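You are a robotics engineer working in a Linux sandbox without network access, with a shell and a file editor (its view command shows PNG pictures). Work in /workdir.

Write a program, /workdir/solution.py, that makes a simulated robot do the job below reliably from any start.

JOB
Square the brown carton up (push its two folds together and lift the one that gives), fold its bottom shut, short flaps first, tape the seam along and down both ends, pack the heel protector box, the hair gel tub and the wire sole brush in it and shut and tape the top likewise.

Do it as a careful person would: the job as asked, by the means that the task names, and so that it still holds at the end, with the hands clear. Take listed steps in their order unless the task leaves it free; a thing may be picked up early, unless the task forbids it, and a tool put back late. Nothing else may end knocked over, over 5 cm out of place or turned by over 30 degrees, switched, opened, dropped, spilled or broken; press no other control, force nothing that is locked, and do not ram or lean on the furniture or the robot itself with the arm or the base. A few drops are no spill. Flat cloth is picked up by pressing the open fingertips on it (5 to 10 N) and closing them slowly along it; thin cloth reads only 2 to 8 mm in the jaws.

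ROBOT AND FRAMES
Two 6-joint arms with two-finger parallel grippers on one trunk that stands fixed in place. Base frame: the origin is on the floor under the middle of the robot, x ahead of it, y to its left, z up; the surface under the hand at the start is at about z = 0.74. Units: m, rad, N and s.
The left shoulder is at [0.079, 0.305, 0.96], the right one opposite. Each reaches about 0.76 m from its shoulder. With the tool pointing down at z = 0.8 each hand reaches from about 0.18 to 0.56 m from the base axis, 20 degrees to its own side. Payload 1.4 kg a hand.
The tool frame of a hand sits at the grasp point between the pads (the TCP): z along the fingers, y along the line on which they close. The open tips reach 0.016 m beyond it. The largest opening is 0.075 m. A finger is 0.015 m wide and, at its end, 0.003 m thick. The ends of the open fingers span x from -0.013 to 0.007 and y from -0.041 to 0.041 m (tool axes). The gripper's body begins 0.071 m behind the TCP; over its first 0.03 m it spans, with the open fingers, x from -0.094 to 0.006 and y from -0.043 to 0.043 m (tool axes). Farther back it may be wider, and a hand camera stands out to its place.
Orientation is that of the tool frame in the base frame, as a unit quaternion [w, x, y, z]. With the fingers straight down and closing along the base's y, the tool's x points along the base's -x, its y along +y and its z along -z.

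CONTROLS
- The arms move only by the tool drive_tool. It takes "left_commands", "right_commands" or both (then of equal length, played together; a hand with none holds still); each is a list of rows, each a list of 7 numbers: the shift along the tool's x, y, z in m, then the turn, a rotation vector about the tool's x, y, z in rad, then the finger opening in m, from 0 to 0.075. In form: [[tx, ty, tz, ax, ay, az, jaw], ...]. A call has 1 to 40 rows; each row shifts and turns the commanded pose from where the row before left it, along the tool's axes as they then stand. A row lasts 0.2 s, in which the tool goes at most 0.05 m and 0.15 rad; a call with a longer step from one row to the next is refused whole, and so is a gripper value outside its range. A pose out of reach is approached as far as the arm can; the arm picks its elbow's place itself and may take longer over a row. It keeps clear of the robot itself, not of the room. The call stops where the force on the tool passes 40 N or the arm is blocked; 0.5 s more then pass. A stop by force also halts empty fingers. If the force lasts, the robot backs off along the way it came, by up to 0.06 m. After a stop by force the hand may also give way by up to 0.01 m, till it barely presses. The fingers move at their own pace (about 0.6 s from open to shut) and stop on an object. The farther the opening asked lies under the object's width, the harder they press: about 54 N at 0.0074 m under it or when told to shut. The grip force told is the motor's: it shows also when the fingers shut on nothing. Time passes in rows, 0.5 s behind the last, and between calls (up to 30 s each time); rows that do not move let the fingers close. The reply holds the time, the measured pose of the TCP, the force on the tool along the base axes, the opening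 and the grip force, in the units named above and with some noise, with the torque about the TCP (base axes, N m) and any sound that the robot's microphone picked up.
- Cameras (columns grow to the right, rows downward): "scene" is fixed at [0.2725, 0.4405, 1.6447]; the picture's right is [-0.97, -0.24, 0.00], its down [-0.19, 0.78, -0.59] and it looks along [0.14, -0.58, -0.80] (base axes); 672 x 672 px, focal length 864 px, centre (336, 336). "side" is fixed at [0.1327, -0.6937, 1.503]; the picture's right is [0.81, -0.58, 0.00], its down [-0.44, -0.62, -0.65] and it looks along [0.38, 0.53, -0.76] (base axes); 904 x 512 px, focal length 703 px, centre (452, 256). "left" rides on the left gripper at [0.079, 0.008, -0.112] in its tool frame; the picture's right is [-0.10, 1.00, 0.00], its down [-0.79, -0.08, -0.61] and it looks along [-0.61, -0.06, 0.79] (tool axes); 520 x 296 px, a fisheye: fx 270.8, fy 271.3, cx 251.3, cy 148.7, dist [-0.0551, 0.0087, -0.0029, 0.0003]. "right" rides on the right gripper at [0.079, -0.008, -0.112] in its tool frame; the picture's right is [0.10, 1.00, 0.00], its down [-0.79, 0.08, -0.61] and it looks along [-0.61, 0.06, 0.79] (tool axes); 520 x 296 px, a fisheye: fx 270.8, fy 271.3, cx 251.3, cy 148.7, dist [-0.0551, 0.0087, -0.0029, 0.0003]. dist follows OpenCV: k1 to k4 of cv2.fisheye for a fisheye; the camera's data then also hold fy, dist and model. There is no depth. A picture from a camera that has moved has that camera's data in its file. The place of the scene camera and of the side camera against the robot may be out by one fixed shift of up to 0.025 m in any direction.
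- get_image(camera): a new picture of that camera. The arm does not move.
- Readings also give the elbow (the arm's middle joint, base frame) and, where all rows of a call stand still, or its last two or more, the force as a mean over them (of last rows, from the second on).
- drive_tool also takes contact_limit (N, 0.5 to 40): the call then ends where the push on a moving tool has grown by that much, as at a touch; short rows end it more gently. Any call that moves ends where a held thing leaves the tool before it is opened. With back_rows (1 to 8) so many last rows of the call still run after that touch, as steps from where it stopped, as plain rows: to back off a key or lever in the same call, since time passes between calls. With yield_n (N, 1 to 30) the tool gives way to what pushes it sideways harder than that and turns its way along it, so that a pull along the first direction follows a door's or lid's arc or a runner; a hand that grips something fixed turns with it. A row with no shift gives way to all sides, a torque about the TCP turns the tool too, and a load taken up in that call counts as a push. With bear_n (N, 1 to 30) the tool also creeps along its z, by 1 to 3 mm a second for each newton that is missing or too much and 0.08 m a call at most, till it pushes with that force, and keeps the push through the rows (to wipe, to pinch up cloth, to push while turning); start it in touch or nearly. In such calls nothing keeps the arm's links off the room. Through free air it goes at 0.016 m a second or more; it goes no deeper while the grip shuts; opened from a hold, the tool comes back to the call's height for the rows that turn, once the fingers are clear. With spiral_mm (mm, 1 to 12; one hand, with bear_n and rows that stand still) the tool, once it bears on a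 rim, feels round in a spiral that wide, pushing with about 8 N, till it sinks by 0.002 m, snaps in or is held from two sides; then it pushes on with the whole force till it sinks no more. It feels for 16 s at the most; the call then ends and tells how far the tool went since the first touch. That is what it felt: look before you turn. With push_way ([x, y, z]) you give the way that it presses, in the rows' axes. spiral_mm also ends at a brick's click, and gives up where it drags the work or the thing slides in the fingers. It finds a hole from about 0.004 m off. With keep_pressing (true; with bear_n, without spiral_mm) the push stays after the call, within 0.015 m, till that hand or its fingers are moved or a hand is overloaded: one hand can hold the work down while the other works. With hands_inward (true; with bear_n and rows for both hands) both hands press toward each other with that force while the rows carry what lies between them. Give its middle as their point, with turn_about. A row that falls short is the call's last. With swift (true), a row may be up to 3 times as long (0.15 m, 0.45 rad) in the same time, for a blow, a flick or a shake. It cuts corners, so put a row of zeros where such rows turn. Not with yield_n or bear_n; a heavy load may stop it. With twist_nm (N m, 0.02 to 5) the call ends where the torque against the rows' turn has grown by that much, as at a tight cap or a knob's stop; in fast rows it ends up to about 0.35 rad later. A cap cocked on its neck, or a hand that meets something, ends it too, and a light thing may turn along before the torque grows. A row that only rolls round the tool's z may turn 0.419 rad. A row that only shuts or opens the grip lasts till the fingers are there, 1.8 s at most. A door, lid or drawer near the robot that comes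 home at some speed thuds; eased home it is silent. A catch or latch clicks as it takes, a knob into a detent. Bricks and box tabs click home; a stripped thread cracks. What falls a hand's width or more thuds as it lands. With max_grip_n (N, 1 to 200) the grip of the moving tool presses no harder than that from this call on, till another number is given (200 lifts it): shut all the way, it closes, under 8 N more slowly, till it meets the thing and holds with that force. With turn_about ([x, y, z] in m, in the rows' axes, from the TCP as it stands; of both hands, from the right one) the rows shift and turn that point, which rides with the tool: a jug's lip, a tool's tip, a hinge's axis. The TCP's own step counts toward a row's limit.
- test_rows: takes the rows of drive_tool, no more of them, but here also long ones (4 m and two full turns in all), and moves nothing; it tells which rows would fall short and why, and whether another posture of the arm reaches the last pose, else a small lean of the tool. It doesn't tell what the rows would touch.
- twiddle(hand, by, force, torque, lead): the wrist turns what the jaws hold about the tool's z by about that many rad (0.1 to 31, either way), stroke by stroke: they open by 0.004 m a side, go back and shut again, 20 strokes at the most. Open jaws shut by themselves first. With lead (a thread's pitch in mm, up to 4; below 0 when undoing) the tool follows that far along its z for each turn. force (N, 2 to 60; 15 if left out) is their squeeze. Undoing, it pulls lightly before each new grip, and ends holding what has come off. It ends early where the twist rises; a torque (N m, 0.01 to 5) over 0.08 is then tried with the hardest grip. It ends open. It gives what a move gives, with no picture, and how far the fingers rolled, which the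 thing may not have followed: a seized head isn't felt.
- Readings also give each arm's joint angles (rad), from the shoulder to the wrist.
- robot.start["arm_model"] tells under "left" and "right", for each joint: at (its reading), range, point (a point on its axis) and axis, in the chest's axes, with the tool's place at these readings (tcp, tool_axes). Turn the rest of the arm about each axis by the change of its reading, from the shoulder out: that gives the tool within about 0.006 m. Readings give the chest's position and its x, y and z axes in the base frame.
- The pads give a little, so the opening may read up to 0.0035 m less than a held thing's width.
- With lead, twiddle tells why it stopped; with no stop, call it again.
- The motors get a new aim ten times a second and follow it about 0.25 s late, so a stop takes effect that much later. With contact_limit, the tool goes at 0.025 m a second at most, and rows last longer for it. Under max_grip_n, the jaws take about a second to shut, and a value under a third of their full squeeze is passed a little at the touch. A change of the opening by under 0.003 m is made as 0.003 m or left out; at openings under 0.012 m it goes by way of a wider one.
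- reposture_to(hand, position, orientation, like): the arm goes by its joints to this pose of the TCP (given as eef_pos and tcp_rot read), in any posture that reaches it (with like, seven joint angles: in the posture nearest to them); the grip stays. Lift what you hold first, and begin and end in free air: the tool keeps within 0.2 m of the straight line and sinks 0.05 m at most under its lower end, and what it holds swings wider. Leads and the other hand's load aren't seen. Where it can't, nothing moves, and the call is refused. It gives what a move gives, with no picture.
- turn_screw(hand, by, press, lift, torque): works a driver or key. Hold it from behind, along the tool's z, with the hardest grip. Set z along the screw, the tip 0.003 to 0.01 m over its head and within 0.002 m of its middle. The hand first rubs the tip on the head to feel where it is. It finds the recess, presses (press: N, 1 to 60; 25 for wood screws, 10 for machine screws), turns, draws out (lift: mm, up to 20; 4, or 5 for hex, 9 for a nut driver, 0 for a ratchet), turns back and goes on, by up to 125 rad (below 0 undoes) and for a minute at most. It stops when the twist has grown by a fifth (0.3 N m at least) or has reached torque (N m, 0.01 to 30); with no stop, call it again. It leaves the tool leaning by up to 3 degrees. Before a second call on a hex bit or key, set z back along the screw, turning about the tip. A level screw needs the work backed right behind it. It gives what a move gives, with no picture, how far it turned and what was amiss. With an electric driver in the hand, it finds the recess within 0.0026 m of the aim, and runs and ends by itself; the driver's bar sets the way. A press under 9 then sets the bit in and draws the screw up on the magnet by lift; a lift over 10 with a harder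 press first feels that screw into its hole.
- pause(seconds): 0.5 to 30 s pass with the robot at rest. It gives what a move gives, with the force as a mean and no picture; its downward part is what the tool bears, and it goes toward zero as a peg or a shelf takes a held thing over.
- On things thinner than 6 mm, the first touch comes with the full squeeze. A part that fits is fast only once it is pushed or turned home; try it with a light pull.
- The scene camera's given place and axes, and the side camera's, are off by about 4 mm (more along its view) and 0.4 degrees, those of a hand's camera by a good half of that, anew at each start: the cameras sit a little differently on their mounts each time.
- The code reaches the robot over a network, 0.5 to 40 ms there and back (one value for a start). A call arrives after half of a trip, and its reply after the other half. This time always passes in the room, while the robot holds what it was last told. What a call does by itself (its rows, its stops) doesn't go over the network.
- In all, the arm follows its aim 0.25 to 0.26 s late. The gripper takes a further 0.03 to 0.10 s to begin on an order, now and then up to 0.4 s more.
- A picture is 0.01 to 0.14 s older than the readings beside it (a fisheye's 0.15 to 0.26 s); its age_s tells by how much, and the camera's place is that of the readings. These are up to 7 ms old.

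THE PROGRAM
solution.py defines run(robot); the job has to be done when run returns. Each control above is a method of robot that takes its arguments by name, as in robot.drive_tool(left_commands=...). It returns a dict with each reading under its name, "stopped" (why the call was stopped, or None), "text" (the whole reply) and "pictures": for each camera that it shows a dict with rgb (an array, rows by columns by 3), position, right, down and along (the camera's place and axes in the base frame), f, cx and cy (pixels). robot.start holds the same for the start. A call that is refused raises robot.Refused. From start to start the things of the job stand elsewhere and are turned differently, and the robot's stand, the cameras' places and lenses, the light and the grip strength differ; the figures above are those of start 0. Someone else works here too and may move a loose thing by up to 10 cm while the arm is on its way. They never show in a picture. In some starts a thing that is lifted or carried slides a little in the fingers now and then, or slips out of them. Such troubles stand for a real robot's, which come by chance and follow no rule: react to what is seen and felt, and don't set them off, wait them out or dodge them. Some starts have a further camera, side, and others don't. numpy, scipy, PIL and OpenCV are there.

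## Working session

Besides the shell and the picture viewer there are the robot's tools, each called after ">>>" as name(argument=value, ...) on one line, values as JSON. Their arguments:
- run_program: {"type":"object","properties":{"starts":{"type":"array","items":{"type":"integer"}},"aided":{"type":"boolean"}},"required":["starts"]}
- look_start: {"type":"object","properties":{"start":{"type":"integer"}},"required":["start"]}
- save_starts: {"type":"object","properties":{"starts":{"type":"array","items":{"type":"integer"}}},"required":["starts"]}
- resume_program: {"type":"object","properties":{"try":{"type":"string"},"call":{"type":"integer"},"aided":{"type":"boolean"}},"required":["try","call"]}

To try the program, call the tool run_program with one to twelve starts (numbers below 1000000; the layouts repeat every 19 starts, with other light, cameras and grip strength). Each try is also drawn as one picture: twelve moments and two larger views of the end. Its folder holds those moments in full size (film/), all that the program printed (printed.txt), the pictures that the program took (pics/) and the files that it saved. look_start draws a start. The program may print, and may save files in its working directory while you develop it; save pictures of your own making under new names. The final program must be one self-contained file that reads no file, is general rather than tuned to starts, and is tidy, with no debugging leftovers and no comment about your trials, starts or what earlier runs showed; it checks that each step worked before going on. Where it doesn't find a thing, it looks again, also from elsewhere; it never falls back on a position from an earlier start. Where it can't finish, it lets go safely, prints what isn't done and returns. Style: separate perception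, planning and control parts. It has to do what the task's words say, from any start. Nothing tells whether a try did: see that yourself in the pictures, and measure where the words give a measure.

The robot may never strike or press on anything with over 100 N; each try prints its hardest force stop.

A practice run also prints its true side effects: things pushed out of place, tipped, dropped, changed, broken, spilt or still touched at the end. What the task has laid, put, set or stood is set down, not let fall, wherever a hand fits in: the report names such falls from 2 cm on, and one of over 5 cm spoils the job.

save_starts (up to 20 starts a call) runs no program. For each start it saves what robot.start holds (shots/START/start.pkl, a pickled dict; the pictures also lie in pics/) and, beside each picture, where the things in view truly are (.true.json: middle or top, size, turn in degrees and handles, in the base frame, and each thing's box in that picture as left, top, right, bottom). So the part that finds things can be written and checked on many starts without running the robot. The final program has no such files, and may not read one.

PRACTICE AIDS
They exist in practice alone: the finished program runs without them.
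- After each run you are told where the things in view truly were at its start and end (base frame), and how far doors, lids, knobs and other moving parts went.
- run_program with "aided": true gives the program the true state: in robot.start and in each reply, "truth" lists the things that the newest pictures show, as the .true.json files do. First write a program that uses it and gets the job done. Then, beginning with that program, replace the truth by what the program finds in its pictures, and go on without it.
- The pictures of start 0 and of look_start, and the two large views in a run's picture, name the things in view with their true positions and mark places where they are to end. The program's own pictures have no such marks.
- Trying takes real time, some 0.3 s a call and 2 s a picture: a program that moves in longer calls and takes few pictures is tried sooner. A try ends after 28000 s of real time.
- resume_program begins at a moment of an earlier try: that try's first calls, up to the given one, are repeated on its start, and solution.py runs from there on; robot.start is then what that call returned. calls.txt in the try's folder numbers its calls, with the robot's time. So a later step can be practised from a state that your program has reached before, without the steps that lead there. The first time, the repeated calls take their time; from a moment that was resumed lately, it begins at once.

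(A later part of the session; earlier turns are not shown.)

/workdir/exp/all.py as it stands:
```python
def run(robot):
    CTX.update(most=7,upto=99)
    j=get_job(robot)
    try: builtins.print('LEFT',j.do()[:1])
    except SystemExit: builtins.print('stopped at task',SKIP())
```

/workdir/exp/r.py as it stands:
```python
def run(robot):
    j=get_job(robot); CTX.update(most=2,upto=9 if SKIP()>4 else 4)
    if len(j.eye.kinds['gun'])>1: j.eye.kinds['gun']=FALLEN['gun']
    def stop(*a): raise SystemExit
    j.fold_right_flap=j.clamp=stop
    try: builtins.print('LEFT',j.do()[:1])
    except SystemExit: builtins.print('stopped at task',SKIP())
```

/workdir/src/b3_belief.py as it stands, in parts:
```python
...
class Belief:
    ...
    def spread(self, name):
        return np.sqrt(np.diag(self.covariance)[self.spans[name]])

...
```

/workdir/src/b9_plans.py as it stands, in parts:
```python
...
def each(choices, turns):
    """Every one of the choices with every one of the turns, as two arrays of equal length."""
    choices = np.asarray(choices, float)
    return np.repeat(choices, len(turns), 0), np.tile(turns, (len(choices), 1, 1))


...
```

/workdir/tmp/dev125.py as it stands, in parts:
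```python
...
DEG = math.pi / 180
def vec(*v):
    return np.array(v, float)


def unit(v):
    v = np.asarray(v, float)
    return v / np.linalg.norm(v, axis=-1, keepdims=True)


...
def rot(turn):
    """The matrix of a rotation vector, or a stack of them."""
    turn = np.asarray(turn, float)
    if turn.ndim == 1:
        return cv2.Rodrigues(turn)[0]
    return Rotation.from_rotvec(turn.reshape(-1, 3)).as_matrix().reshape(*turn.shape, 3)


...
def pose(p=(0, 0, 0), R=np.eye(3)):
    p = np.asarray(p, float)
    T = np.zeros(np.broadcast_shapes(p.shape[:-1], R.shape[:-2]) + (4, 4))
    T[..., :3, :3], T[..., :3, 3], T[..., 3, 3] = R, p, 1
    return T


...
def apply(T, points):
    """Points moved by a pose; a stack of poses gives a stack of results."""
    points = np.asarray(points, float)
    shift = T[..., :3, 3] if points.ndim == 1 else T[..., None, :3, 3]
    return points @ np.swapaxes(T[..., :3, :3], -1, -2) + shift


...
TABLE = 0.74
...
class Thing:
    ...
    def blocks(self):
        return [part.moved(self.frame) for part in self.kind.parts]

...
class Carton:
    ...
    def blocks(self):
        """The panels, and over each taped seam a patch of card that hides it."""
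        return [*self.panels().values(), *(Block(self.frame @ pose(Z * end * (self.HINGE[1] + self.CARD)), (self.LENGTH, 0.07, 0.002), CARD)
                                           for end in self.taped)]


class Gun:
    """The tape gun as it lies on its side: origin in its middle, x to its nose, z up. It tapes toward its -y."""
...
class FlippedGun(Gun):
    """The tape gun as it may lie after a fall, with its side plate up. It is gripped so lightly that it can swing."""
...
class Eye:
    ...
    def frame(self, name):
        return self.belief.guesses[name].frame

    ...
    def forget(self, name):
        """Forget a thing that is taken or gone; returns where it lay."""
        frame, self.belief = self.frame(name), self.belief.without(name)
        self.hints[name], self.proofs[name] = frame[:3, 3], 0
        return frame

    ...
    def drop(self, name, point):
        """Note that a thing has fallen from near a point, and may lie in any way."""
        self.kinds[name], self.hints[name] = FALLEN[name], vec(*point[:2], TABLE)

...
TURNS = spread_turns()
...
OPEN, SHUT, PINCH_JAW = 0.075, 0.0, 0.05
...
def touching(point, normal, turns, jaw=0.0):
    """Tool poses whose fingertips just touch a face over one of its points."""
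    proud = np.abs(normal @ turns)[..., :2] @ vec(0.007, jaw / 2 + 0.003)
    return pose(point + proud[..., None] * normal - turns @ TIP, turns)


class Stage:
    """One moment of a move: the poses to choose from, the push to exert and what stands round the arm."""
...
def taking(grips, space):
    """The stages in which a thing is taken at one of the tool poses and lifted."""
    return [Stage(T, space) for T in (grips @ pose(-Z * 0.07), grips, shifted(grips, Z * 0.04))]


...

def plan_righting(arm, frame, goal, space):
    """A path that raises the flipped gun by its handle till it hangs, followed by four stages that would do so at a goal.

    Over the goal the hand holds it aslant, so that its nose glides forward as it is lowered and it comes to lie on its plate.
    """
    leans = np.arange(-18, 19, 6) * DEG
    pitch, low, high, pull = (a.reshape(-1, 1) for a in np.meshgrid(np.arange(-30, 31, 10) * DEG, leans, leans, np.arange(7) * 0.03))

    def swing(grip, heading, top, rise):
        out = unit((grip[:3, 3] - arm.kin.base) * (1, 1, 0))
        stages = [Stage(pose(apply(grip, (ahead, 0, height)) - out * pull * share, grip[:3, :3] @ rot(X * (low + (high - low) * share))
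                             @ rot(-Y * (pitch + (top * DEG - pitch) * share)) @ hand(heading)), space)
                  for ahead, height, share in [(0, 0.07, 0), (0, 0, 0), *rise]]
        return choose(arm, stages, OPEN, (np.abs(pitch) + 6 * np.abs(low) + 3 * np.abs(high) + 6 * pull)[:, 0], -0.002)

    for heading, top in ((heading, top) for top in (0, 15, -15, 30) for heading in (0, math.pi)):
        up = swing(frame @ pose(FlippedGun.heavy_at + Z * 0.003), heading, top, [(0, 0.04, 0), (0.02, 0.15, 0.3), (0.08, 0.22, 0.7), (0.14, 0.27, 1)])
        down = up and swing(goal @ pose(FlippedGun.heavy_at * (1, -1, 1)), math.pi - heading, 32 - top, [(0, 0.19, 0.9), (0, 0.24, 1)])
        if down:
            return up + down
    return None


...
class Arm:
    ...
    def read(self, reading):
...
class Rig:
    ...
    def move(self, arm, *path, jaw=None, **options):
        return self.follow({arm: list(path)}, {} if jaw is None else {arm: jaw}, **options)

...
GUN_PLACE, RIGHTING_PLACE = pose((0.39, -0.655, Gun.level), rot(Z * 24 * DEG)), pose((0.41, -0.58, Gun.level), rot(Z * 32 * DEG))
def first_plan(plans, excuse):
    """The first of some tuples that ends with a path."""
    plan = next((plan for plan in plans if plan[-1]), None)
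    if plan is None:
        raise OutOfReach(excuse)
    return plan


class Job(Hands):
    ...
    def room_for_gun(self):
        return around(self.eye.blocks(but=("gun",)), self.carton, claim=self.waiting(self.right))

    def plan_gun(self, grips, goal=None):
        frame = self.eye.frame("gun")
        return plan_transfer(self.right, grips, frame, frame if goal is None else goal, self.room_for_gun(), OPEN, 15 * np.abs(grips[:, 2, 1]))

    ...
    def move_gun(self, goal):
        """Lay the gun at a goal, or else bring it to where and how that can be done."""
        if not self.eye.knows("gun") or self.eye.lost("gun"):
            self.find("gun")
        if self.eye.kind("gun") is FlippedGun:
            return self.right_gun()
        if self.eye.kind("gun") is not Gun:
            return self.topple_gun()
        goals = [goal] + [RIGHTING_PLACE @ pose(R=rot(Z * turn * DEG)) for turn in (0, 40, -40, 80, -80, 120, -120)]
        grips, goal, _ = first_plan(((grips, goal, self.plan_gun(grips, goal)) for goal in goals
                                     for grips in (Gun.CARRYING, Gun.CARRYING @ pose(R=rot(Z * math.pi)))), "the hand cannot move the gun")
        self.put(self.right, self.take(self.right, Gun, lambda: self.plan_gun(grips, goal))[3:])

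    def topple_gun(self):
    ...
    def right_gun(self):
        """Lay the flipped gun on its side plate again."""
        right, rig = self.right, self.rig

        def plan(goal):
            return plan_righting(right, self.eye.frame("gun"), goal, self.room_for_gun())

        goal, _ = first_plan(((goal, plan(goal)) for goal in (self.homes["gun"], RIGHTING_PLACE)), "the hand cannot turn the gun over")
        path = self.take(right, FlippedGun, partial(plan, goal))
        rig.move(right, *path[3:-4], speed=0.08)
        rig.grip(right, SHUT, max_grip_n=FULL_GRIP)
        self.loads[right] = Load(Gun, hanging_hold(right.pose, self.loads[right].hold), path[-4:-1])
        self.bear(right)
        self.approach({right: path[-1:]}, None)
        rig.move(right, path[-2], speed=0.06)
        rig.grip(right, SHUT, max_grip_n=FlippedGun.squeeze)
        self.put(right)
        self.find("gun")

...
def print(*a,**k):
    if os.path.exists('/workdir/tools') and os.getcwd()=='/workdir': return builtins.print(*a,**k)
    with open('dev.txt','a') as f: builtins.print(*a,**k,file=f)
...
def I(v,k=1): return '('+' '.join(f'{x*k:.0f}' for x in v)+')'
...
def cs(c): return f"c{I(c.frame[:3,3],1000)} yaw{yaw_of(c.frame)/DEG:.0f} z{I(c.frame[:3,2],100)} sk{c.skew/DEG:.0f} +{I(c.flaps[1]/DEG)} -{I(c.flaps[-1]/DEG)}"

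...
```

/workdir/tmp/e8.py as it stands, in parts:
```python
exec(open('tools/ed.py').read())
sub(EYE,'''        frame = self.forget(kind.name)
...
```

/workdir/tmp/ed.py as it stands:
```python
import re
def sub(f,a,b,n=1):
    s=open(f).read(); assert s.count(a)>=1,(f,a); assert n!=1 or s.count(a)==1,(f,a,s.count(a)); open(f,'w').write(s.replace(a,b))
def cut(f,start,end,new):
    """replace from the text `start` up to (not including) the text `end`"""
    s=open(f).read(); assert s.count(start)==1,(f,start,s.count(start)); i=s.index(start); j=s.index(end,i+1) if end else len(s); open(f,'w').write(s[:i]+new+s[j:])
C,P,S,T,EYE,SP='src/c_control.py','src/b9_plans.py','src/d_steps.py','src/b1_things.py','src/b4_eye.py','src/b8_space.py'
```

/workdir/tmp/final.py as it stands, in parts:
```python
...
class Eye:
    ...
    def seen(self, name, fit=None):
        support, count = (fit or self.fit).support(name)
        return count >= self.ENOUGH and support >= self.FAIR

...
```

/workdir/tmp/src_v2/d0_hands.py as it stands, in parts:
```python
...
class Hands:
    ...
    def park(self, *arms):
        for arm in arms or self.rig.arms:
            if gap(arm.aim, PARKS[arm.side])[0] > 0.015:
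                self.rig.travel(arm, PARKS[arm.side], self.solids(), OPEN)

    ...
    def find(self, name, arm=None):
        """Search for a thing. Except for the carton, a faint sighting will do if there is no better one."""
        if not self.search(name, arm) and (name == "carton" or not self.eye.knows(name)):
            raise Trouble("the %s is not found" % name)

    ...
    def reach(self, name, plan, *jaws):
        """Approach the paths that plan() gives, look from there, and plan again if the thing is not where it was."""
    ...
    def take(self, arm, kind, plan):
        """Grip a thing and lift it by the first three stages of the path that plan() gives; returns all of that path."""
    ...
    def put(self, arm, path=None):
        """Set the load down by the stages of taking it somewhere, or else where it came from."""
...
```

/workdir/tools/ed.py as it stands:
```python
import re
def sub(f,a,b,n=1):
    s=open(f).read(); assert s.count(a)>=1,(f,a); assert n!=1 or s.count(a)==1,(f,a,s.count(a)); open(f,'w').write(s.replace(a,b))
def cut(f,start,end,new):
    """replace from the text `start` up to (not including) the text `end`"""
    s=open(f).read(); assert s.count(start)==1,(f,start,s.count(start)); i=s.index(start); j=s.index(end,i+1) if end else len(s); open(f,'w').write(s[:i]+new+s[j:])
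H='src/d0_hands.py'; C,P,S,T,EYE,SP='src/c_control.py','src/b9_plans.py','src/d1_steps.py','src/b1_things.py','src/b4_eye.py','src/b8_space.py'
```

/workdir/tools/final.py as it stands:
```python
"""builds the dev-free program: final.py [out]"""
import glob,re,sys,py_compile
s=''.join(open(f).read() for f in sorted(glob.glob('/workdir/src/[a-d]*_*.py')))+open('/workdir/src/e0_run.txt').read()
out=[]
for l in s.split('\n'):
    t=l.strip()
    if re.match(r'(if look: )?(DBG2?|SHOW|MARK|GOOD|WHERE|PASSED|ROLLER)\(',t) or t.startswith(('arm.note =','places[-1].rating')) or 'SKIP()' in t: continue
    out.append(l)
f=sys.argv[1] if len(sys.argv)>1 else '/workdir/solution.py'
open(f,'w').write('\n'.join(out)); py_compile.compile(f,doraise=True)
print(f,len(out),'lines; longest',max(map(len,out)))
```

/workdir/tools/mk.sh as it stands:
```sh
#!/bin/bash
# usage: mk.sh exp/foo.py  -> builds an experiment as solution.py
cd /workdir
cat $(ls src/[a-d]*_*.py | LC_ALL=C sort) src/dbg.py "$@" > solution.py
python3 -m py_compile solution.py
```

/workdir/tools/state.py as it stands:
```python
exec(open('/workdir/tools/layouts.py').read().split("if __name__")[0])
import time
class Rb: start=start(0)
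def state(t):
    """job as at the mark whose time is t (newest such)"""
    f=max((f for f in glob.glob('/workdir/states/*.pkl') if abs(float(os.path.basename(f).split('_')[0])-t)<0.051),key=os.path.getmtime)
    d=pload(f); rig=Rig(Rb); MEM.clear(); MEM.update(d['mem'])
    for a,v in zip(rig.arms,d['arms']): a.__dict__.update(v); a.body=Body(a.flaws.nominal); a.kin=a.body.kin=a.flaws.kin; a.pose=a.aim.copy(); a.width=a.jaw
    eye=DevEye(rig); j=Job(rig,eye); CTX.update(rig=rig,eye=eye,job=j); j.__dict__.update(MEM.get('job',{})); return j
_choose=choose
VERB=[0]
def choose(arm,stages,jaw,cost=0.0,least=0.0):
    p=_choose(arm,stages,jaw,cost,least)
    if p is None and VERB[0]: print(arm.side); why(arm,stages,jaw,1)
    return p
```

```bash
cd /workdir && python3 - <<'E'
exec(open('tools/ed.py').read())
sub(P,'''def plan_righting(arm, frame, goal, space):''','''def plan_haul(arm, frame, shift, space):
    """A path for a fingertip that presses on the roll of the lying gun and drags the gun by a shift."""
    turns = TURNS[(TURNS[:, 2, 2] < -0.64) & (np.abs(TURNS[:, 2, 1]) < 0.18)]
    top = vec(*apply(frame, Gun.heavy_at * 2)[:2], TABLE + 0.055)
    moments = [(0, 0.035, 0), (0, 0, 0), *((share, 0, 8) for share in (0, 1 / 3, 2 / 3, 1)), (1, 0, 0), (1, 0.035, 0)]
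    return choose(arm, [Stage(touching(top + shift * share + Z * height, Z, turns), space, -Z * push) for share, height, push in moments],
                  SHUT, 3 * turns[:, 2, 2] + 2 * np.abs(turns[:, 2, 1]), 0.004)


def plan_righting(arm, frame, goal, space):''')
E
tools/mk.sh exp/all.py >/dev/null; cat > tmp/haul.py <<'E'
exec(open('/workdir/tools/state.py').read())
from multiprocessing import Pool
j=state(376.8); sp=j.room_for_gun(); print(cs(j.carton), [(I(b.frame[:3,3],1000),I(b.half,1000)) for b in j.eye.blocks(but=('gun',))], I(j.homes['gun'][:3,3],1000))
def f(a):
    x,y=a; s=''
    for yaw in range(-180,180,30):
        fr=pose((x,y,FlippedGun.level),rot(Z*yaw*DEG))
        s+='R' if any(plan_righting(j.right,fr,g,sp) for g in (RIGHTING_PLACE,)) else '.'
    t=''
    for yaw in range(-180,180,30):
        fr=pose((x,y,Gun.level),rot(Z*yaw*DEG))
        t+='M' if any(choose(j.right,taking(fr@g,sp),OPEN,0.0,0.002) for g in (Gun.CARRYING,Gun.CARRYING@pose(R=rot(Z*math.pi)))) else '.'
    d=unit((RIGHTING_PLACE[:3,3]-vec(x,y,0))*(1,1,0))*0.1
    return '%.2f %.2f %s %s %s'%(x,y,s,t,'H' if plan_haul(j.right,pose((x,y,0.76)),d,sp) else '-')
t0=time.time()
with Pool(os.cpu_count()) as p:
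    for l in p.map(f,[(x,y) for y in (-0.45,-0.57,-0.68) for x in (0.36,0.44,0.52,0.6,0.68,0.74)]): print(l)
print(time.time()-t0,os.cpu_count())
E
timeout 400 python3 tmp/haul.py
```

```text
c(440 -214 853) yaw-51 z(0 -0 100) sk0 +(84 50 84 52) -(-0 1 0 1) [('(950 0 740)', '(200 1200 270)'), ('(492 267 766)', '(27 27 18)'), ('(576 237 762)', '(70 15 13)'), ('(495 227 743)', '(85 110 4)'), ('(426 193 764)', '(38 25 16)')] (554 -497 769)
0.36 -0.45 RRRRRRRRRRRR MMMMMMMMMMMM H
0.44 -0.45 RRRRRRRRRRRR MMMMMMMMMMMM H
0.52 -0.45 RRRRRRRRRRRR MMMMMMMMMMMM H
0.60 -0.45 ..RRRRRRRRR. ..MMMMMMMM.. H
0.68 -0.45 ....RRRRR... ....MMMM.... H
0.74 -0.45 .......R.... ............ -
0.36 -0.57 RRRRRRRRRRRR MMMMMMMMMMMM H
0.44 -0.57 RRRRRRRRRRRR MMMMMMMMMMMM H
0.52 -0.57 RRRRRRRRRRR. .MMMMMMMMM.. H
0.60 -0.57 ...RRRRRR... ..MMMMMM.... H
0.68 -0.57 ....R.RR.... ....MMM..... -
0.74 -0.57 ............ ............ -
0.36 -0.68 RRRRRRRRRRRR MMMMMMMMMMMM H
0.44 -0.68 RRRRRRRRRR.. MMMMMMMMM... H
0.52 -0.68 ...RRRRRR... .MMMMMMM.... H
0.60 -0.68 ...RRRRR.... ...MMMM..... -
0.68 -0.68 ............ ............ -
0.74 -0.68 ............ ............ -
66.08689332008362 2
```

```bash
cd /workdir && python3 - <<'E'
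exec(open('tools/ed.py').read())
cut(P,'def plan_haul(','def plan_righting(','''def plan_haul(arm, frame, shift, space):
    """A path for a fingertip that presses on the roll of the lying gun and drags the gun by a shift."""
    spots, turns = each(apply(frame, np.outer((0, 0.035, 0.07), X)), TURNS[(TURNS[:, 2, 2] < -0.55) & (np.abs(TURNS[:, 2, 1]) < 0.18)])
    spots[:, 2] = TABLE + 0.055
    moments = [(0, 0.035, 0), (0, 0, 0), *((share, 0, 8) for share in (0, 1 / 3, 2 / 3, 1)), (1, 0, 0), (1, 0.035, 0)]
    return choose(arm, [Stage(touching(spots + shift * share + Z * height, Z, turns), space, -Z * push) for share, height, push in moments],
                  SHUT, 3 * turns[:, 2, 2] + 2 * np.abs(turns[:, 2, 1]), 0.004)


''')
E
sed -n '/^def plan_haul/,/^def plan_righting/p' src/b9_plans.py; grep -n "^def each" -A5 src/*.py; grep -n "^TURNS" -B1 -A3 src/*.py | cut -c1-220; tools/mk.sh exp/all.py >/dev/null; cat > tmp/haul2.py <<'E'
exec(open('/workdir/tools/state.py').read())
j=state(376.8); sp=j.room_for_gun()
for y in (-0.45,-0.57,-0.68):
  for x in (0.6,0.68,0.74):
    s=''
    for yaw in range(-180,180,30):
        d=unit((RIGHTING_PLACE[:3,3]-vec(x,y,0))*(1,1,0))*0.1
        p=plan_haul(j.right,pose((x,y,0.76),rot(Z*yaw*DEG)),d,sp)
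        s+=' %2d'%(math.acos(-p[0][0][2,2])/DEG) if p else '  -'
    print(x,y,s)
E
timeout 400 python3 tmp/haul2.py
```

```text
def plan_haul(arm, frame, shift, space):
    """A path for a fingertip that presses on the roll of the lying gun and drags the gun by a shift."""
    spots, turns = each(apply(frame, np.outer((0, 0.035, 0.07), X)), TURNS[(TURNS[:, 2, 2] < -0.55) & (np.abs(TURNS[:, 2, 1]) < 0.18)])
    spots[:, 2] = TABLE + 0.055
    moments = [(0, 0.035, 0), (0, 0, 0), *((share, 0, 8) for share in (0, 1 / 3, 2 / 3, 1)), (1, 0, 0), (1, 0.035, 0)]
    return choose(arm, [Stage(touching(spots + shift * share + Z * height, Z, turns), space, -Z * push) for share, height, push in moments],
                  SHUT, 3 * turns[:, 2, 2] + 2 * np.abs(turns[:, 2, 1]), 0.004)


def plan_righting(arm, frame, goal, space):
src/b9_plans.py:80:def each(choices, turns):
src/b9_plans.py-81-    """Every one of the choices with every one of the turns, as two arrays of equal length."""
src/b9_plans.py-82-    choices = np.asarray(choices, float)
src/b9_plans.py-83-    return np.repeat(choices, len(turns), 0), np.tile(turns, (len(choices), 1, 1))
src/b9_plans.py-84-
src/b9_plans.py-85-
src/b9_plans.py-16-
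src/b9_plans.py:17:TURNS = spread_turns()
src/b9_plans.py-18-TIP = vec(-0.003, 0, 0.016)  # the middle of the ends of the fingers
src/b9_plans.py-19-CAMERA = vec(0.079, 0, -0.112)
src/b9_plans.py-20-OPEN, SHUT, PINCH_JAW = 0.075, 0.0, 0.05
0.6 -0.45   0  8 18  8  8  8  8  8  8 18  8  0
0.68 -0.45  26 26 36 36 36 36 36 36 36 36 26 26
0.74 -0.45  36 45 45 54 54 54 54 54 54 54 45 36
0.6 -0.57  18 26 36 36 36 36 36 36 36 26 18 18
0.68 -0.57  36 36 45 45 45 45 45 45 45 45 36 36
0.74 -0.57  45 54  -  -  -  -  -  -  - 54 45 45
0.6 -0.68  36 36 45 45 45 45 45 45 45 36 26 26
0.68 -0.68  45 53  -  -  -  -  -  -  - 54 45 45
0.74 -0.68   -  -  -  -  -  -  -  -  -  -  - 54
```

```bash
cd /workdir && grep -n "    def shut" -B3 -A40 src/d1_steps.py | cut -c1-200; sed -n '/    def tasks/,$p' src/d1_steps.py | cut -c1-220; grep -n "    def in_place" -A25 src/d1_steps.py | cut -c1-200; grep -n "    def find" -A16 src/d0_hands.py | cut -c1-200; grep -n "    def creep" -A32 src/c_control.py | cut -c1-200
```

```text
319-        self.inspect(self.carton, self.left)
320-        SHOW('rolled')
321-
322:    def shut(self):
323-        """Do what is next at the open end of the standing carton."""
324-        for name in filter(self.eye.packed, [good.name for good in GOODS]):
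325-            self.eye.forget(name)
326-        if 1 in self.carton.taped and self.tape_is_on() and not self.torn:
327-            self.sealed += 1
328-            return
329-        angles = self.carton.flaps[1] / DEG
330-        in_the_way = [side for side in (NEAR, FAR) if self.leaning < angles[side] < 20]
331-        if angles[LEFT] < 70 and in_the_way:
332-            self.splay(in_the_way[0])
333-        elif angles[LEFT] < 70 and angles[NEAR] < 20:
334-            self.crease_left_flap()
335-        elif angles[RIGHT] < 62:
336-            self.fold_right_flap()
337-        elif min(angles[NEAR], angles[FAR]) < 29:
338-            self.fold_long_flap(NEAR if angles[NEAR] < 29 else FAR)
339-        else:
340-            self.tape()
341-
342-    # ----- the tape
343-
344-    def room_for_gun(self):
345-        return around(self.eye.blocks(but=("gun",)), self.carton, claim=self.waiting(self.right))
346-
347-    def plan_gun(self, grips, goal=None):
348-        frame = self.eye.frame("gun")
349-        return plan_transfer(self.right, grips, frame, frame if goal is None else goal, self.room_for_gun(), OPEN, 15 * np.abs(grips[:, 2, 1]))
350-
351-    def gun_at(self, place):
352-        return self.eye.knows("gun") and self.eye.kind("gun") is Gun and amiss(self.eye.frame("gun"), place) < 0.04
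353-
354-    def move_gun(self, goal):
355-        """Lay the gun at a goal, or else bring it to where and how that can be done."""
356-        if not self.eye.knows("gun") or self.eye.lost("gun"):
357-            self.find("gun")
358-        if self.eye.kind("gun") is FlippedGun:
359-            return self.right_gun()
360-        if self.eye.kind("gun") is not Gun:
361-            return self.topple_gun()
362-        goals = [goal] + [RIGHTING_PLACE @ pose(R=rot(Z * turn * DEG)) for turn in (0, 40, -40, 80, -80, 120, -120)]
    def tasks(self):
        """Each part of the job: its words, the test of whether it is done, the step that brings it on, and how often at most."""
        yield "finding the things", lambda: self.surveyed, self.survey, 2
        yield "laying the tape gun ready", partial(self.gun_at, GUN_PLACE), partial(self.move_gun, GUN_PLACE), 4
        yield "squaring the carton up", lambda: abs(self.carton.skew) < 25 * DEG, self.square_up, 12
        yield "shutting and taping the bottom", lambda: self.sealed == 1, partial(self.in_place, self.shut), 16
        yield "turning the carton over", lambda: -1 in self.carton.taped and self.carton.frame[2, 2] > 0.7, self.turn_over, 12
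        for good in GOODS:
            yield "packing the " + good.name, partial(self.packed, good.name), partial(self.in_place, partial(self.pack, good.name)), 10
        yield "shutting and taping the top", lambda: self.sealed == 2, partial(self.in_place, self.shut), 16
        yield "putting the tape gun back", lambda: self.gun_at(self.homes["gun"]), lambda: self.move_gun(self.homes["gun"]), 3

    def do(self):
        """Work through the job and leave the hands clear. Returns the words of the parts that are not done."""
        left_over = list(self.tasks())
        del left_over[:SKIP()]
        while left_over and self.achieve(*left_over[0][1:]):
            print("Done:", left_over.pop(0)[0])
            PASSED()
        try:
            self.let_go()
        except Exception as trouble:
            print("The hands could not be parked:", trouble)
        return [task[0] for task in left_over]
148:    def in_place(self, step):
149-        """Do a step at the open end of the standing carton, or else bring the carton to where that can be done."""
150-        if not self.carton.upright:
151-            return self.carry(*self.place)
152-        self.eye.expect(self.carton.facing(self.place[2]))
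153-        try:
154-            step()
155-        except OutOfReach as trouble:
156-            WHERE(trouble)
157-            self.let_go()
158-            if amiss(self.carton.frame, self.carton.standing(*self.place).frame) < 0.012:
159-                print("The carton has to stand elsewhere:", trouble)
160-                self.change_place()
161-            if self.carton.flaps[1].max() < 25 * DEG:
162-                self.carry(*self.place)
163-            else:
164-                self.nudge(self.carton.standing(*self.place))
165-
166-    def tip_over(self):
167-        """Lay the carton, which stands with its taped end up, on its far side, or else push it to where that can be done."""
168-        rig, blocks = self.rig, self.eye.blocks()
169-        goals = [self.carton.moved(Carton.lying(x, y, yaw * DEG).flipped().frame)
170-                 for yaw in (-100, -90) for x in (0.44, 0.42) for y in (-0.22, -0.26)]
171-        goal = next((goal for goal in goals if plan_clasp(*rig.arms, self.carton, goal.frame, blocks)), None)
172-        if goal is None:
173-            return self.nudge(self.carton.standing(*TIPPING_PLACE))
73:    def find(self, name, arm=None):
74-        """Search for a thing. Except for the carton, a faint sighting will do if there is no better one."""
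75-        if not self.search(name, arm) and (name == "carton" or not self.eye.knows(name)):
76-            raise Trouble("the %s is not found" % name)
77-
78-    def inspect(self, expected, arm):
79-        """See what a step has made of the carton."""
80-        self.eye.expect(expected)
81-        self.find("carton", arm)
82-
83-    def glance(self, expected):
84-        """Look at the carton with the hands where they are."""
85-        self.eye.expect(expected)
86-        self.eye.look()
87-
88-    # ----- getting to a thing
89-
207:    def creep(self, paths, most=10.0, jaws=None, near=0.005, tries=3, speed=0.06, **options):
208-        """Lead the arms through their stages, catching up at each, so that they keep to the way against resistance."""
209-        for i in range(max(len(p) for p in paths.values())):
210-            lags = dict.fromkeys(paths, np.inf)
211-            for _ in range(tries):
212-                stopped = self.follow({a: [p[min(i, len(p) - 1)]] for a, p in paths.items()},
213-                                      {a: j[i] for a, j in (jaws or {}).items()}, speed=speed, **options)
214-                if stopped:
215-                    return stopped
216-                for a in paths:
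217-                    stuck = np.linalg.norm(a.lag) > max(0.7 * lags[a], 0.01)
218-                    a.retrim(most, 2.0 if stuck else 0.8)
219-                    lags[a] = np.linalg.norm(a.lag)
220-                if max(lags.values()) < near:
221-                    break
222-        return None
223-
224-    def settle(self, arm, rounds=2):
225-        """Take out what the soft arm trails behind its aim in free air."""
226-        for _ in range(rounds):
227-            if max(np.multiply(gap(arm.pose, arm.aim), (1, 0.1))) < 0.002:
228-                break
229-            arm.retrim(10.0, evenly=True)
230-            self.move(arm, arm.aim)
231-
232-    def grip(self, arm, jaw, **options):
233-        return self.follow({}, {arm: jaw}, **options)
234-
235-    def rest(self, seconds=0.5):
236-        self.note(self.robot.pause(seconds=seconds))
```

```bash
cd /workdir && python3 - <<'E'
exec(open('tools/ed.py').read())
sub(S,'''        grips, goal, _ = first_plan(((grips, goal, self.plan_gun(grips, goal)) for goal in goals
                                     for grips in (Gun.CARRYING, Gun.CARRYING @ pose(R=rot(Z * math.pi)))), "the hand cannot move the gun")
        self.put(self.right, self.take(self.right, Gun, lambda: self.plan_gun(grips, goal))[3:])
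''','''        ways = ((grips, goal) for goal in goals for grips in (Gun.CARRYING, Gun.CARRYING @ pose(R=rot(Z * math.pi))))
        way = next((way for way in ways if self.plan_gun(*way)), None)
        if way is None:
            return self.haul_gun()
        self.put(self.right, self.take(self.right, Gun, partial(self.plan_gun, *way))[3:])

    def haul_gun(self):
        """Drag the gun nearer with a fingertip, since it lies where the hand cannot take it."""
        eye, right, rig = self.eye, self.right, self.rig
        way = (RIGHTING_PLACE - eye.frame("gun"))[:3, 3] * (1, 1, 0)
        shifts = [way * share for share in (0.9, 0.6, 0.3) if np.linalg.norm(way) > 0.06]

        def plan(shift):
            return plan_haul(right, eye.frame("gun"), shift, self.room_for_gun())

        shift, _ = first_plan(((shift, plan(shift)) for shift in shifts), "the hand cannot take the gun")
        self.park(self.left)
        path = self.reach("gun", lambda: {right: plan(shift)}, SHUT)[right]
        for stages in (path[1:3], path[3:-2], path[-2:]):
            rig.move(right, *stages, speed=0.06)
        eye.drop("gun", eye.forget("gun")[:3, 3] + shift)
        self.find("gun")
''')
sub(S,'''        goal, _ = first_plan(((goal, plan(goal)) for goal in (self.homes["gun"], RIGHTING_PLACE)), "the hand cannot turn the gun over")
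''','''        goal = next((goal for goal in (self.homes["gun"], RIGHTING_PLACE) if plan(goal)), None)
        if goal is None:
            return self.haul_gun()
''')
sub(S,'partial(self.move_gun, GUN_PLACE), 4','partial(self.move_gun, GUN_PLACE), 6')
sub(S,'lambda: self.move_gun(self.homes["gun"]), 3','lambda: self.move_gun(self.homes["gun"]), 6')
E
sed -n '/    def search/,/    def find/p' src/d0_hands.py | cut -c1-200; tools/mk.sh exp/r.py; grep -n "376.8" runs/125_start130/calls.txt
```

```text
    def search(self, name, arm=None):
        """Look for a thing where it should be, and then from elsewhere. Returns whether it is clearly seen."""
        eye, spots = self.eye, [vec(*spot, TABLE) for spot in LOOKOUTS]
        first = eye.whereabouts(name)
        if first is not None:
            spots = [first] + sorted(spots, key=lambda spot: math.dist(spot, first))
        for spot in spots:
            self.view(arm or (self.left if spot[1] > -0.05 else self.right), spot, [name])
            if eye.seen(name) and eye.sure(name):
                return True
            if eye.lost(name) and name != "carton":
                eye.drop(name, eye.forget(name)[:3, 3])
            arm = None
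        return False

    def find(self, name, arm=None):
348:348 376.8 s pause
```

>>> resume_program(try="125_start130", call=348)

```text
start 130: the program ran to its end; ended at 540 s after 145 calls; force stops 1, the hardest at 40 N; side effects: tape gun is still touched; picture: runs/126_start130/film.png
truly, at the start (base frame, m): brown carton middle [0.494, -0.196, 0.742], turned -78.0 degrees; heel protector box middle [0.425, 0.193, 0.764], turned -80.0 degrees; brown carton inside top [0.452, -0.204, 0.808], turned -78.0 degrees; hair gel tub middle [0.492, 0.267, 0.766], turned -83.0 degrees; wire sole brush middle [0.575, 0.237, 0.761], turned -86.0 degrees; brown carton left bottom flap middle [0.411, -0.177, 0.748], turned to 0.0 degrees (shut 90.0, open 0.0); brown carton front bottom flap middle [0.414, -0.212, 0.742], turned to 0.0 degrees (shut 90.0, open 0.0); brown carton left wall middle [0.486, -0.161, 0.748], turned to 2.0 degrees (shut 90.0, open 0.0); brown carton back bottom flap middle [0.44, -0.339, 0.75], turned to 0.0 degrees (shut 90.0, open 0.0); brown carton left top flap middle [0.562, -0.146, 0.748], turned to 0.0 degrees (shut 90.0, open 0.0); brown carton front top flap middle [0.573, -0.179, 0.742], turned to 0.0 degrees (shut 90.0, open 0.0); brown carton back wall middle [0.52, -0.323, 0.75], turned to 178.0 degrees (shut 90.0, open 0.0); brown carton right bottom flap middle [0.451, -0.373, 0.744], turned to -0.0 degrees (shut 90.0, open 0.0); brown carton right wall middle [0.527, -0.358, 0.744], turned to 2.0 degrees (shut 90.0, open 0.0); goods board middle [0.494, 0.227, 0.744], turned -83.0 degrees; brown carton back top flap middle [0.599, -0.307, 0.75], turned to 0.0 degrees (shut 90.0, open 0.0)
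truly, at the end (base frame, m): brown carton middle [0.387, -0.256, 0.854], turned -51.0 degrees; heel protector box middle [0.425, 0.193, 0.764], turned -80.0 degrees; hair gel tub middle [0.492, 0.267, 0.766], turned -83.0 degrees; wire sole brush middle [0.575, 0.237, 0.761], turned -86.0 degrees; red tape gun middle [0.386, -0.653, 0.802], turned 24.0 degrees; goods board middle [0.494, 0.227, 0.744], turned -83.0 degrees; felt tray middle [0.07, -0.95, 0.755], turned 90.0 degrees; massage ball middle [0.036, -0.916, 0.776], turned 90.0 degrees; brown carton right top flap middle [0.502, -0.294, 0.777], turned to -0.2 degrees (shut 90.0, open 0.0); brown carton right wall middle [0.503, -0.294, 0.854], turned to 89.8 degrees (shut 90.0, open 0.0); brown carton front top flap middle [0.387, -0.256, 0.773], turned to 0.8 degrees (shut 90.0, open 0.0)
truly, parts that move: brown carton left bottom flap turns from 90 (shut) to 0 (open) degrees: 0 at the start, -23.5 to 159.6 on the way, 86.8 at the end; brown carton front bottom flap turns from 90 (shut) to 0 (open) degrees: 0 at the start, -0.4 to 90.3 on the way, 52.7 at the end; brown carton left wall turns from 90 (shut) to 0 (open) degrees: 2 at the start, 2 to 135 on the way, 89.8 at the end; brown carton back bottom flap turns from 90 (shut) to 0 (open) degrees: 0 at the start, -20.1 to 90.3 on the way, 51.4 at the end; brown carton left top flap turns from 90 (shut) to 0 (open) degrees: 0 at the start, 0 to 0 on the way, 0 at the end; brown carton front top flap turns from 90 (shut) to 0 (open) degrees: 0 at the start, -2.2 to 3.4 on the way, 0.8 at the end; brown carton back wall turns from 90 (shut) to 0 (open) degrees: 178 at the start, 45 to 178 on the way, 90.2 at the end; brown carton right bottom flap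 turns from 90 (shut) to 0 (open) degrees: -0 at the start, -2.3 to 100.1 on the way, 86.7 at the end
stopped at task 3
```

```bash
cd /workdir; cat runs/126_start130/dev.txt | cut -c1-200 | tail -20
```

```text
resume at [376.8      0.3308   0.303    1.0427   0.3122  -0.2413   1.0509] nearest 0.00017320508075686865
<t415.9 c376> took gun 0.0241
  <right hand out of reach, approached as far as the arm can: row 1 (row 1: the arm can't take that pose from this posture; short by 0.0 m and 0.052 rad)><t468.5 c417> took gun 0.0218
A step did not work: stopped in row 6 (right hand): the held thing left the tool; the commanded pose is now the measured one
   @t480.4 shut>tape>move_gun>put>travel>move>_logged>follow 
[again] ?
<t491.7 c445> took gun 0.0218
<t523.8 c478> took gun 0.0218
```

View /workdir/runs/126_start130/film.png

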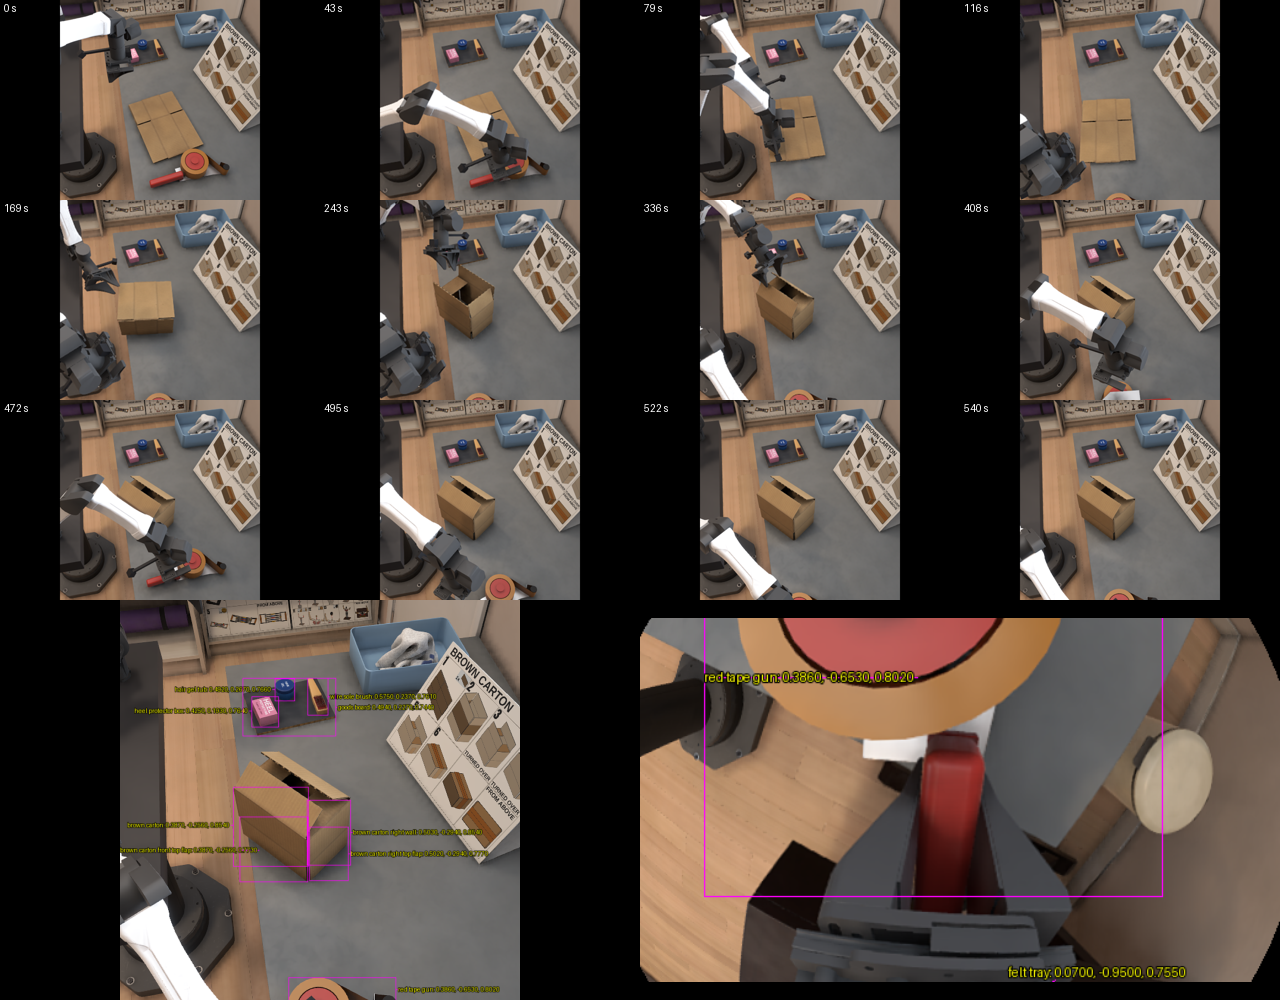

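```bash
cd /workdir && python3 tools/final.py && cp solution.py tmp/final_v4.py && rm -rf tmp/src_v3 && cp -r src tmp/src_v3 && grep -nE "DBG|SHOW|WHERE|MARK|SKIP|PASSED|GOOD\b|open\(|imwrite|pickle|builtins|\.note\b" solution.py | head; python3 -m pyflakes solution.py 2>&1 | head; python3 -c "
import importlib.util as u
s=u.spec_from_file_location('s','solution.py'); m=u.module_from_spec(s); s.loader.exec_module(m); print(m.run)"; head -30 solution.py; tail -32 solution.py; diff tmp/final_v3.py solution.py | grep -c '^[<>]'
```

```text
/workdir/solution.py 3139 lines; longest 153
2248:            reply = self.note(self.robot.drive_tool(**rows, **options))
2267:            self.note(self.robot.reposture_to(hand=arm.side, position=arm.told[:3, 3].tolist(), orientation=[w, x, y, z],
2332:        self.note(self.robot.pause(seconds=seconds))
python3.13: No module named pyflakes
<function run at 0x7f7828928900>
import copy
import math
import re
from functools import partial

import cv2
import numpy as np
from scipy import linalg, ndimage
from scipy.spatial.transform import Rotation

# =============================================================================
# Geometry
# =============================================================================

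X, Y, Z = np.eye(3)
DEG = math.pi / 180


def vec(*v):
    return np.array(v, float)


def unit(v):
    v = np.asarray(v, float)
    return v / np.linalg.norm(v, axis=-1, keepdims=True)


def wrap(a):
    return (a + math.pi) % (2 * math.pi) - math.pi

        self.inspect(self.carton, self.right)

    # ----- the whole

    def tasks(self):
        """Each part of the job: its words, the test of whether it is done, the step that brings it on, and how often at most."""
        yield "finding the things", lambda: self.surveyed, self.survey, 2
        yield "laying the tape gun ready", partial(self.gun_at, GUN_PLACE), partial(self.move_gun, GUN_PLACE), 6
        yield "squaring the carton up", lambda: abs(self.carton.skew) < 25 * DEG, self.square_up, 12
        yield "shutting and taping the bottom", lambda: self.sealed == 1, partial(self.in_place, self.shut), 16
        yield "turning the carton over", lambda: -1 in self.carton.taped and self.carton.frame[2, 2] > 0.7, self.turn_over, 12
        for good in GOODS:
            yield "packing the " + good.name, partial(self.packed, good.name), partial(self.in_place, partial(self.pack, good.name)), 10
        yield "shutting and taping the top", lambda: self.sealed == 2, partial(self.in_place, self.shut), 16
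        yield "putting the tape gun back", lambda: self.gun_at(self.homes["gun"]), lambda: self.move_gun(self.homes["gun"]), 6

    def do(self):
        """Work through the job and leave the hands clear. Returns the words of the parts that are not done."""
        left_over = list(self.tasks())
        while left_over and self.achieve(*left_over[0][1:]):
            print("Done:", left_over.pop(0)[0])
        try:
            self.let_go()
        except Exception as trouble:
            print("The hands could not be parked:", trouble)
        return [task[0] for task in left_over]


def run(robot):
    rig = Rig(robot)
    left_over = Job(rig, Eye(rig)).do()
    print("Not done: " + "; ".join(left_over) if left_over else "The job is done.")
42
```

```bash
cd /workdir && cat tools/final.py; head -8 src/a_geom.py; python3 - <<'E'
import ast,builtins,symtable
src=open('solution.py').read()
top=symtable.symtable(src,'s','exec'); G={s.get_name() for s in top.get_symbols() if s.is_assigned() or s.is_imported() or s.is_namespace()}|set(dir(builtins))
used=set()
def walk(t):
    for s in t.get_symbols():
        if s.is_global() and s.is_referenced():
            used.add(s.get_name())
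            if s.get_name() not in G: print('undefined',s.get_name(),t.get_name())
    for c in t.get_children(): walk(c)
walk(top)
print('unused globals',sorted(n for n in G-set(dir(builtins))-used))
import re
tree=ast.parse(src)
for c in [n for n in ast.walk(tree) if isinstance(n,ast.ClassDef)]:
    for f in c.body:
        if isinstance(f,ast.FunctionDef) and not f.name.startswith('__') and len(re.findall(r'\.'+f.name+r'\b',src))==0: print('unused method',c.name,f.name)
E
grep -n "^# [A-Z]" solution.py | cut -c1-170; grep -niE "#.*(start [0-9]|trial|earlier run|debug|todo)" solution.py | head
```

```text
"""builds the dev-free program: final.py [out]"""
import glob,re,sys,py_compile
s=''.join(open(f).read() for f in sorted(glob.glob('/workdir/src/[a-d]*_*.py')))+open('/workdir/src/e0_run.txt').read()
out=[]
for l in s.split('\n'):
    t=l.strip()
    if re.match(r'(if look: )?(DBG2?|SHOW|MARK|GOOD|WHERE|PASSED|ROLLER)\(',t) or t.startswith(('arm.note =','places[-1].rating')) or 'SKIP()' in t: continue
    out.append(l)
f=sys.argv[1] if len(sys.argv)>1 else '/workdir/solution.py'
open(f,'w').write('\n'.join(out)); py_compile.compile(f,doraise=True)
print(f,len(out),'lines; longest',max(map(len,out)))
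import copy
import math
import re
from functools import partial

import cv2
import numpy as np
from scipy import linalg, ndimage
unused globals ['run']
unused method Belief spread
12:# Geometry
203:# Perception
567:# Nothing tall may lie at the left end of the carton, where a flap is bent far in.
644:# For each paint: its hue, and the saturations between which it comes to be that paint.
1230:# Planning: the room that the arms need
1381:# Planning: how to hold the hand
1489:# Planning: squaring the carton and moving it
1705:# Planning: shutting the flaps
1854:# Planning: taping
1858:# The roller's x and z on the carton, the gun's tilt in degrees, and its push along x and downward.
1859:# The tape tears where it spans more than about 0.05 m without being pressed on.
1925:# Planning: taking things and setting them down
2100:# Control
2108:# An arm that ends a call much farther from its command counts as blocked: in a firm push, and in a light one.
2336:# Control: what all steps are made of
2339:# Each hand waits clear of the other one's work, with its camera toward the carton.
2556:# The job, step by step
2559:# Where both arms can do the work: x, y and yaw.
2564:# Where the hand can take the gun as it must for taping, and where it can lay a flipped gun down well inside the table.
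```

```bash
cd /workdir && grep -n "def spread(" -B1 -A5 src/b3_belief.py; grep -n "\.spread(" src/*.py tools/*.py exp/*.py | cut -c1-120 | head -5; cat tools/mk.sh
```

```text
74-
75:    def spread(self, name):
76-        return np.sqrt(np.diag(self.covariance)[self.spans[name]])
77-
78-    def things(self):
79-        return {name: guess for name, guess in self.guesses.items() if name not in CAMERAS}
80-
#!/bin/bash
# usage: mk.sh exp/foo.py  -> builds an experiment as solution.py
cd /workdir
cat $(ls src/[a-d]*_*.py | LC_ALL=C sort) src/dbg.py "$@" > solution.py
python3 -m py_compile solution.py
```

```bash
cd /workdir && python3 - <<'E'
exec(open('tools/ed.py').read())
sub('/workdir/src/b3_belief.py','''    def spread(self, name):
        return np.sqrt(np.diag(self.covariance)[self.spans[name]])

''','')
s=open('src/a_geom.py').read()
open('src/a_geom.py','w').write('''"""Squares a flat carton up, shuts and tapes its bottom, packs three goods in it, and shuts and tapes its top.

Perception fits models of the things to the edges and colours in the pictures. Planning picks hand poses that are within reach and
clear of what was seen. Control leads the soft arms through them. The job looks at what each step has done before it takes the next.
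"""

'''+s)
E
grep -n "spread\b" src/*.py | grep -v "def \|spread_of" | cut -c1-170 | head; python3 tools/final.py && cp solution.py tmp/final_v4.py && rm -rf tmp/src_v3 && cp -r src tmp/src_v3; python3 -c "
import importlib.util as u
s=u.spec_from_file_location('s','solution.py'); m=u.module_from_spec(s); s.loader.exec_module(m); print(m.run)"
```

```text
src/b2_sight.py:24:        spread = middle * middle - ((od * od).sum(-1) - 1) / square
src/b2_sight.py:25:        spread = np.where(spread > 0, np.sqrt(np.abs(spread)), -1)
src/b2_sight.py:26:        near[:, self.drums, :2], far[:, self.drums, :2] = (middle - spread)[..., None], (middle + spread)[..., None]
src/b3_belief.py:51:        root = np.diag(spread) if ways is None else ways * spread
src/b3_belief.py:53:        other.guesses[name], other.spans[name] = guess, len(other.covariance) + np.arange(len(spread))
src/b3_belief.py:59:        other.covariance[other.spans[name], other.spans[name]] += np.square(spread)
src/b4_eye.py:224:            tries.append(Fit(known.with_(name, place, spread), fit.views, (16, 8, 5), np.insert(change, len(known.covariance), 0 * spread)))
src/b8_space.py:127:        spread = 0.25 + attempt / 1000
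src/b8_space.py:128:        target = np.clip(start + rng.uniform(-0.1, 1.1) * (goal - start) + rng.normal(0, spread, 6), low, high)
src/b9_plans.py:8:    """Tool axes spread evenly over all ways in which the fingers point down or level."""
/workdir/solution.py 3142 lines; longest 153
<function run at 0x7f9e37ad4720>
```

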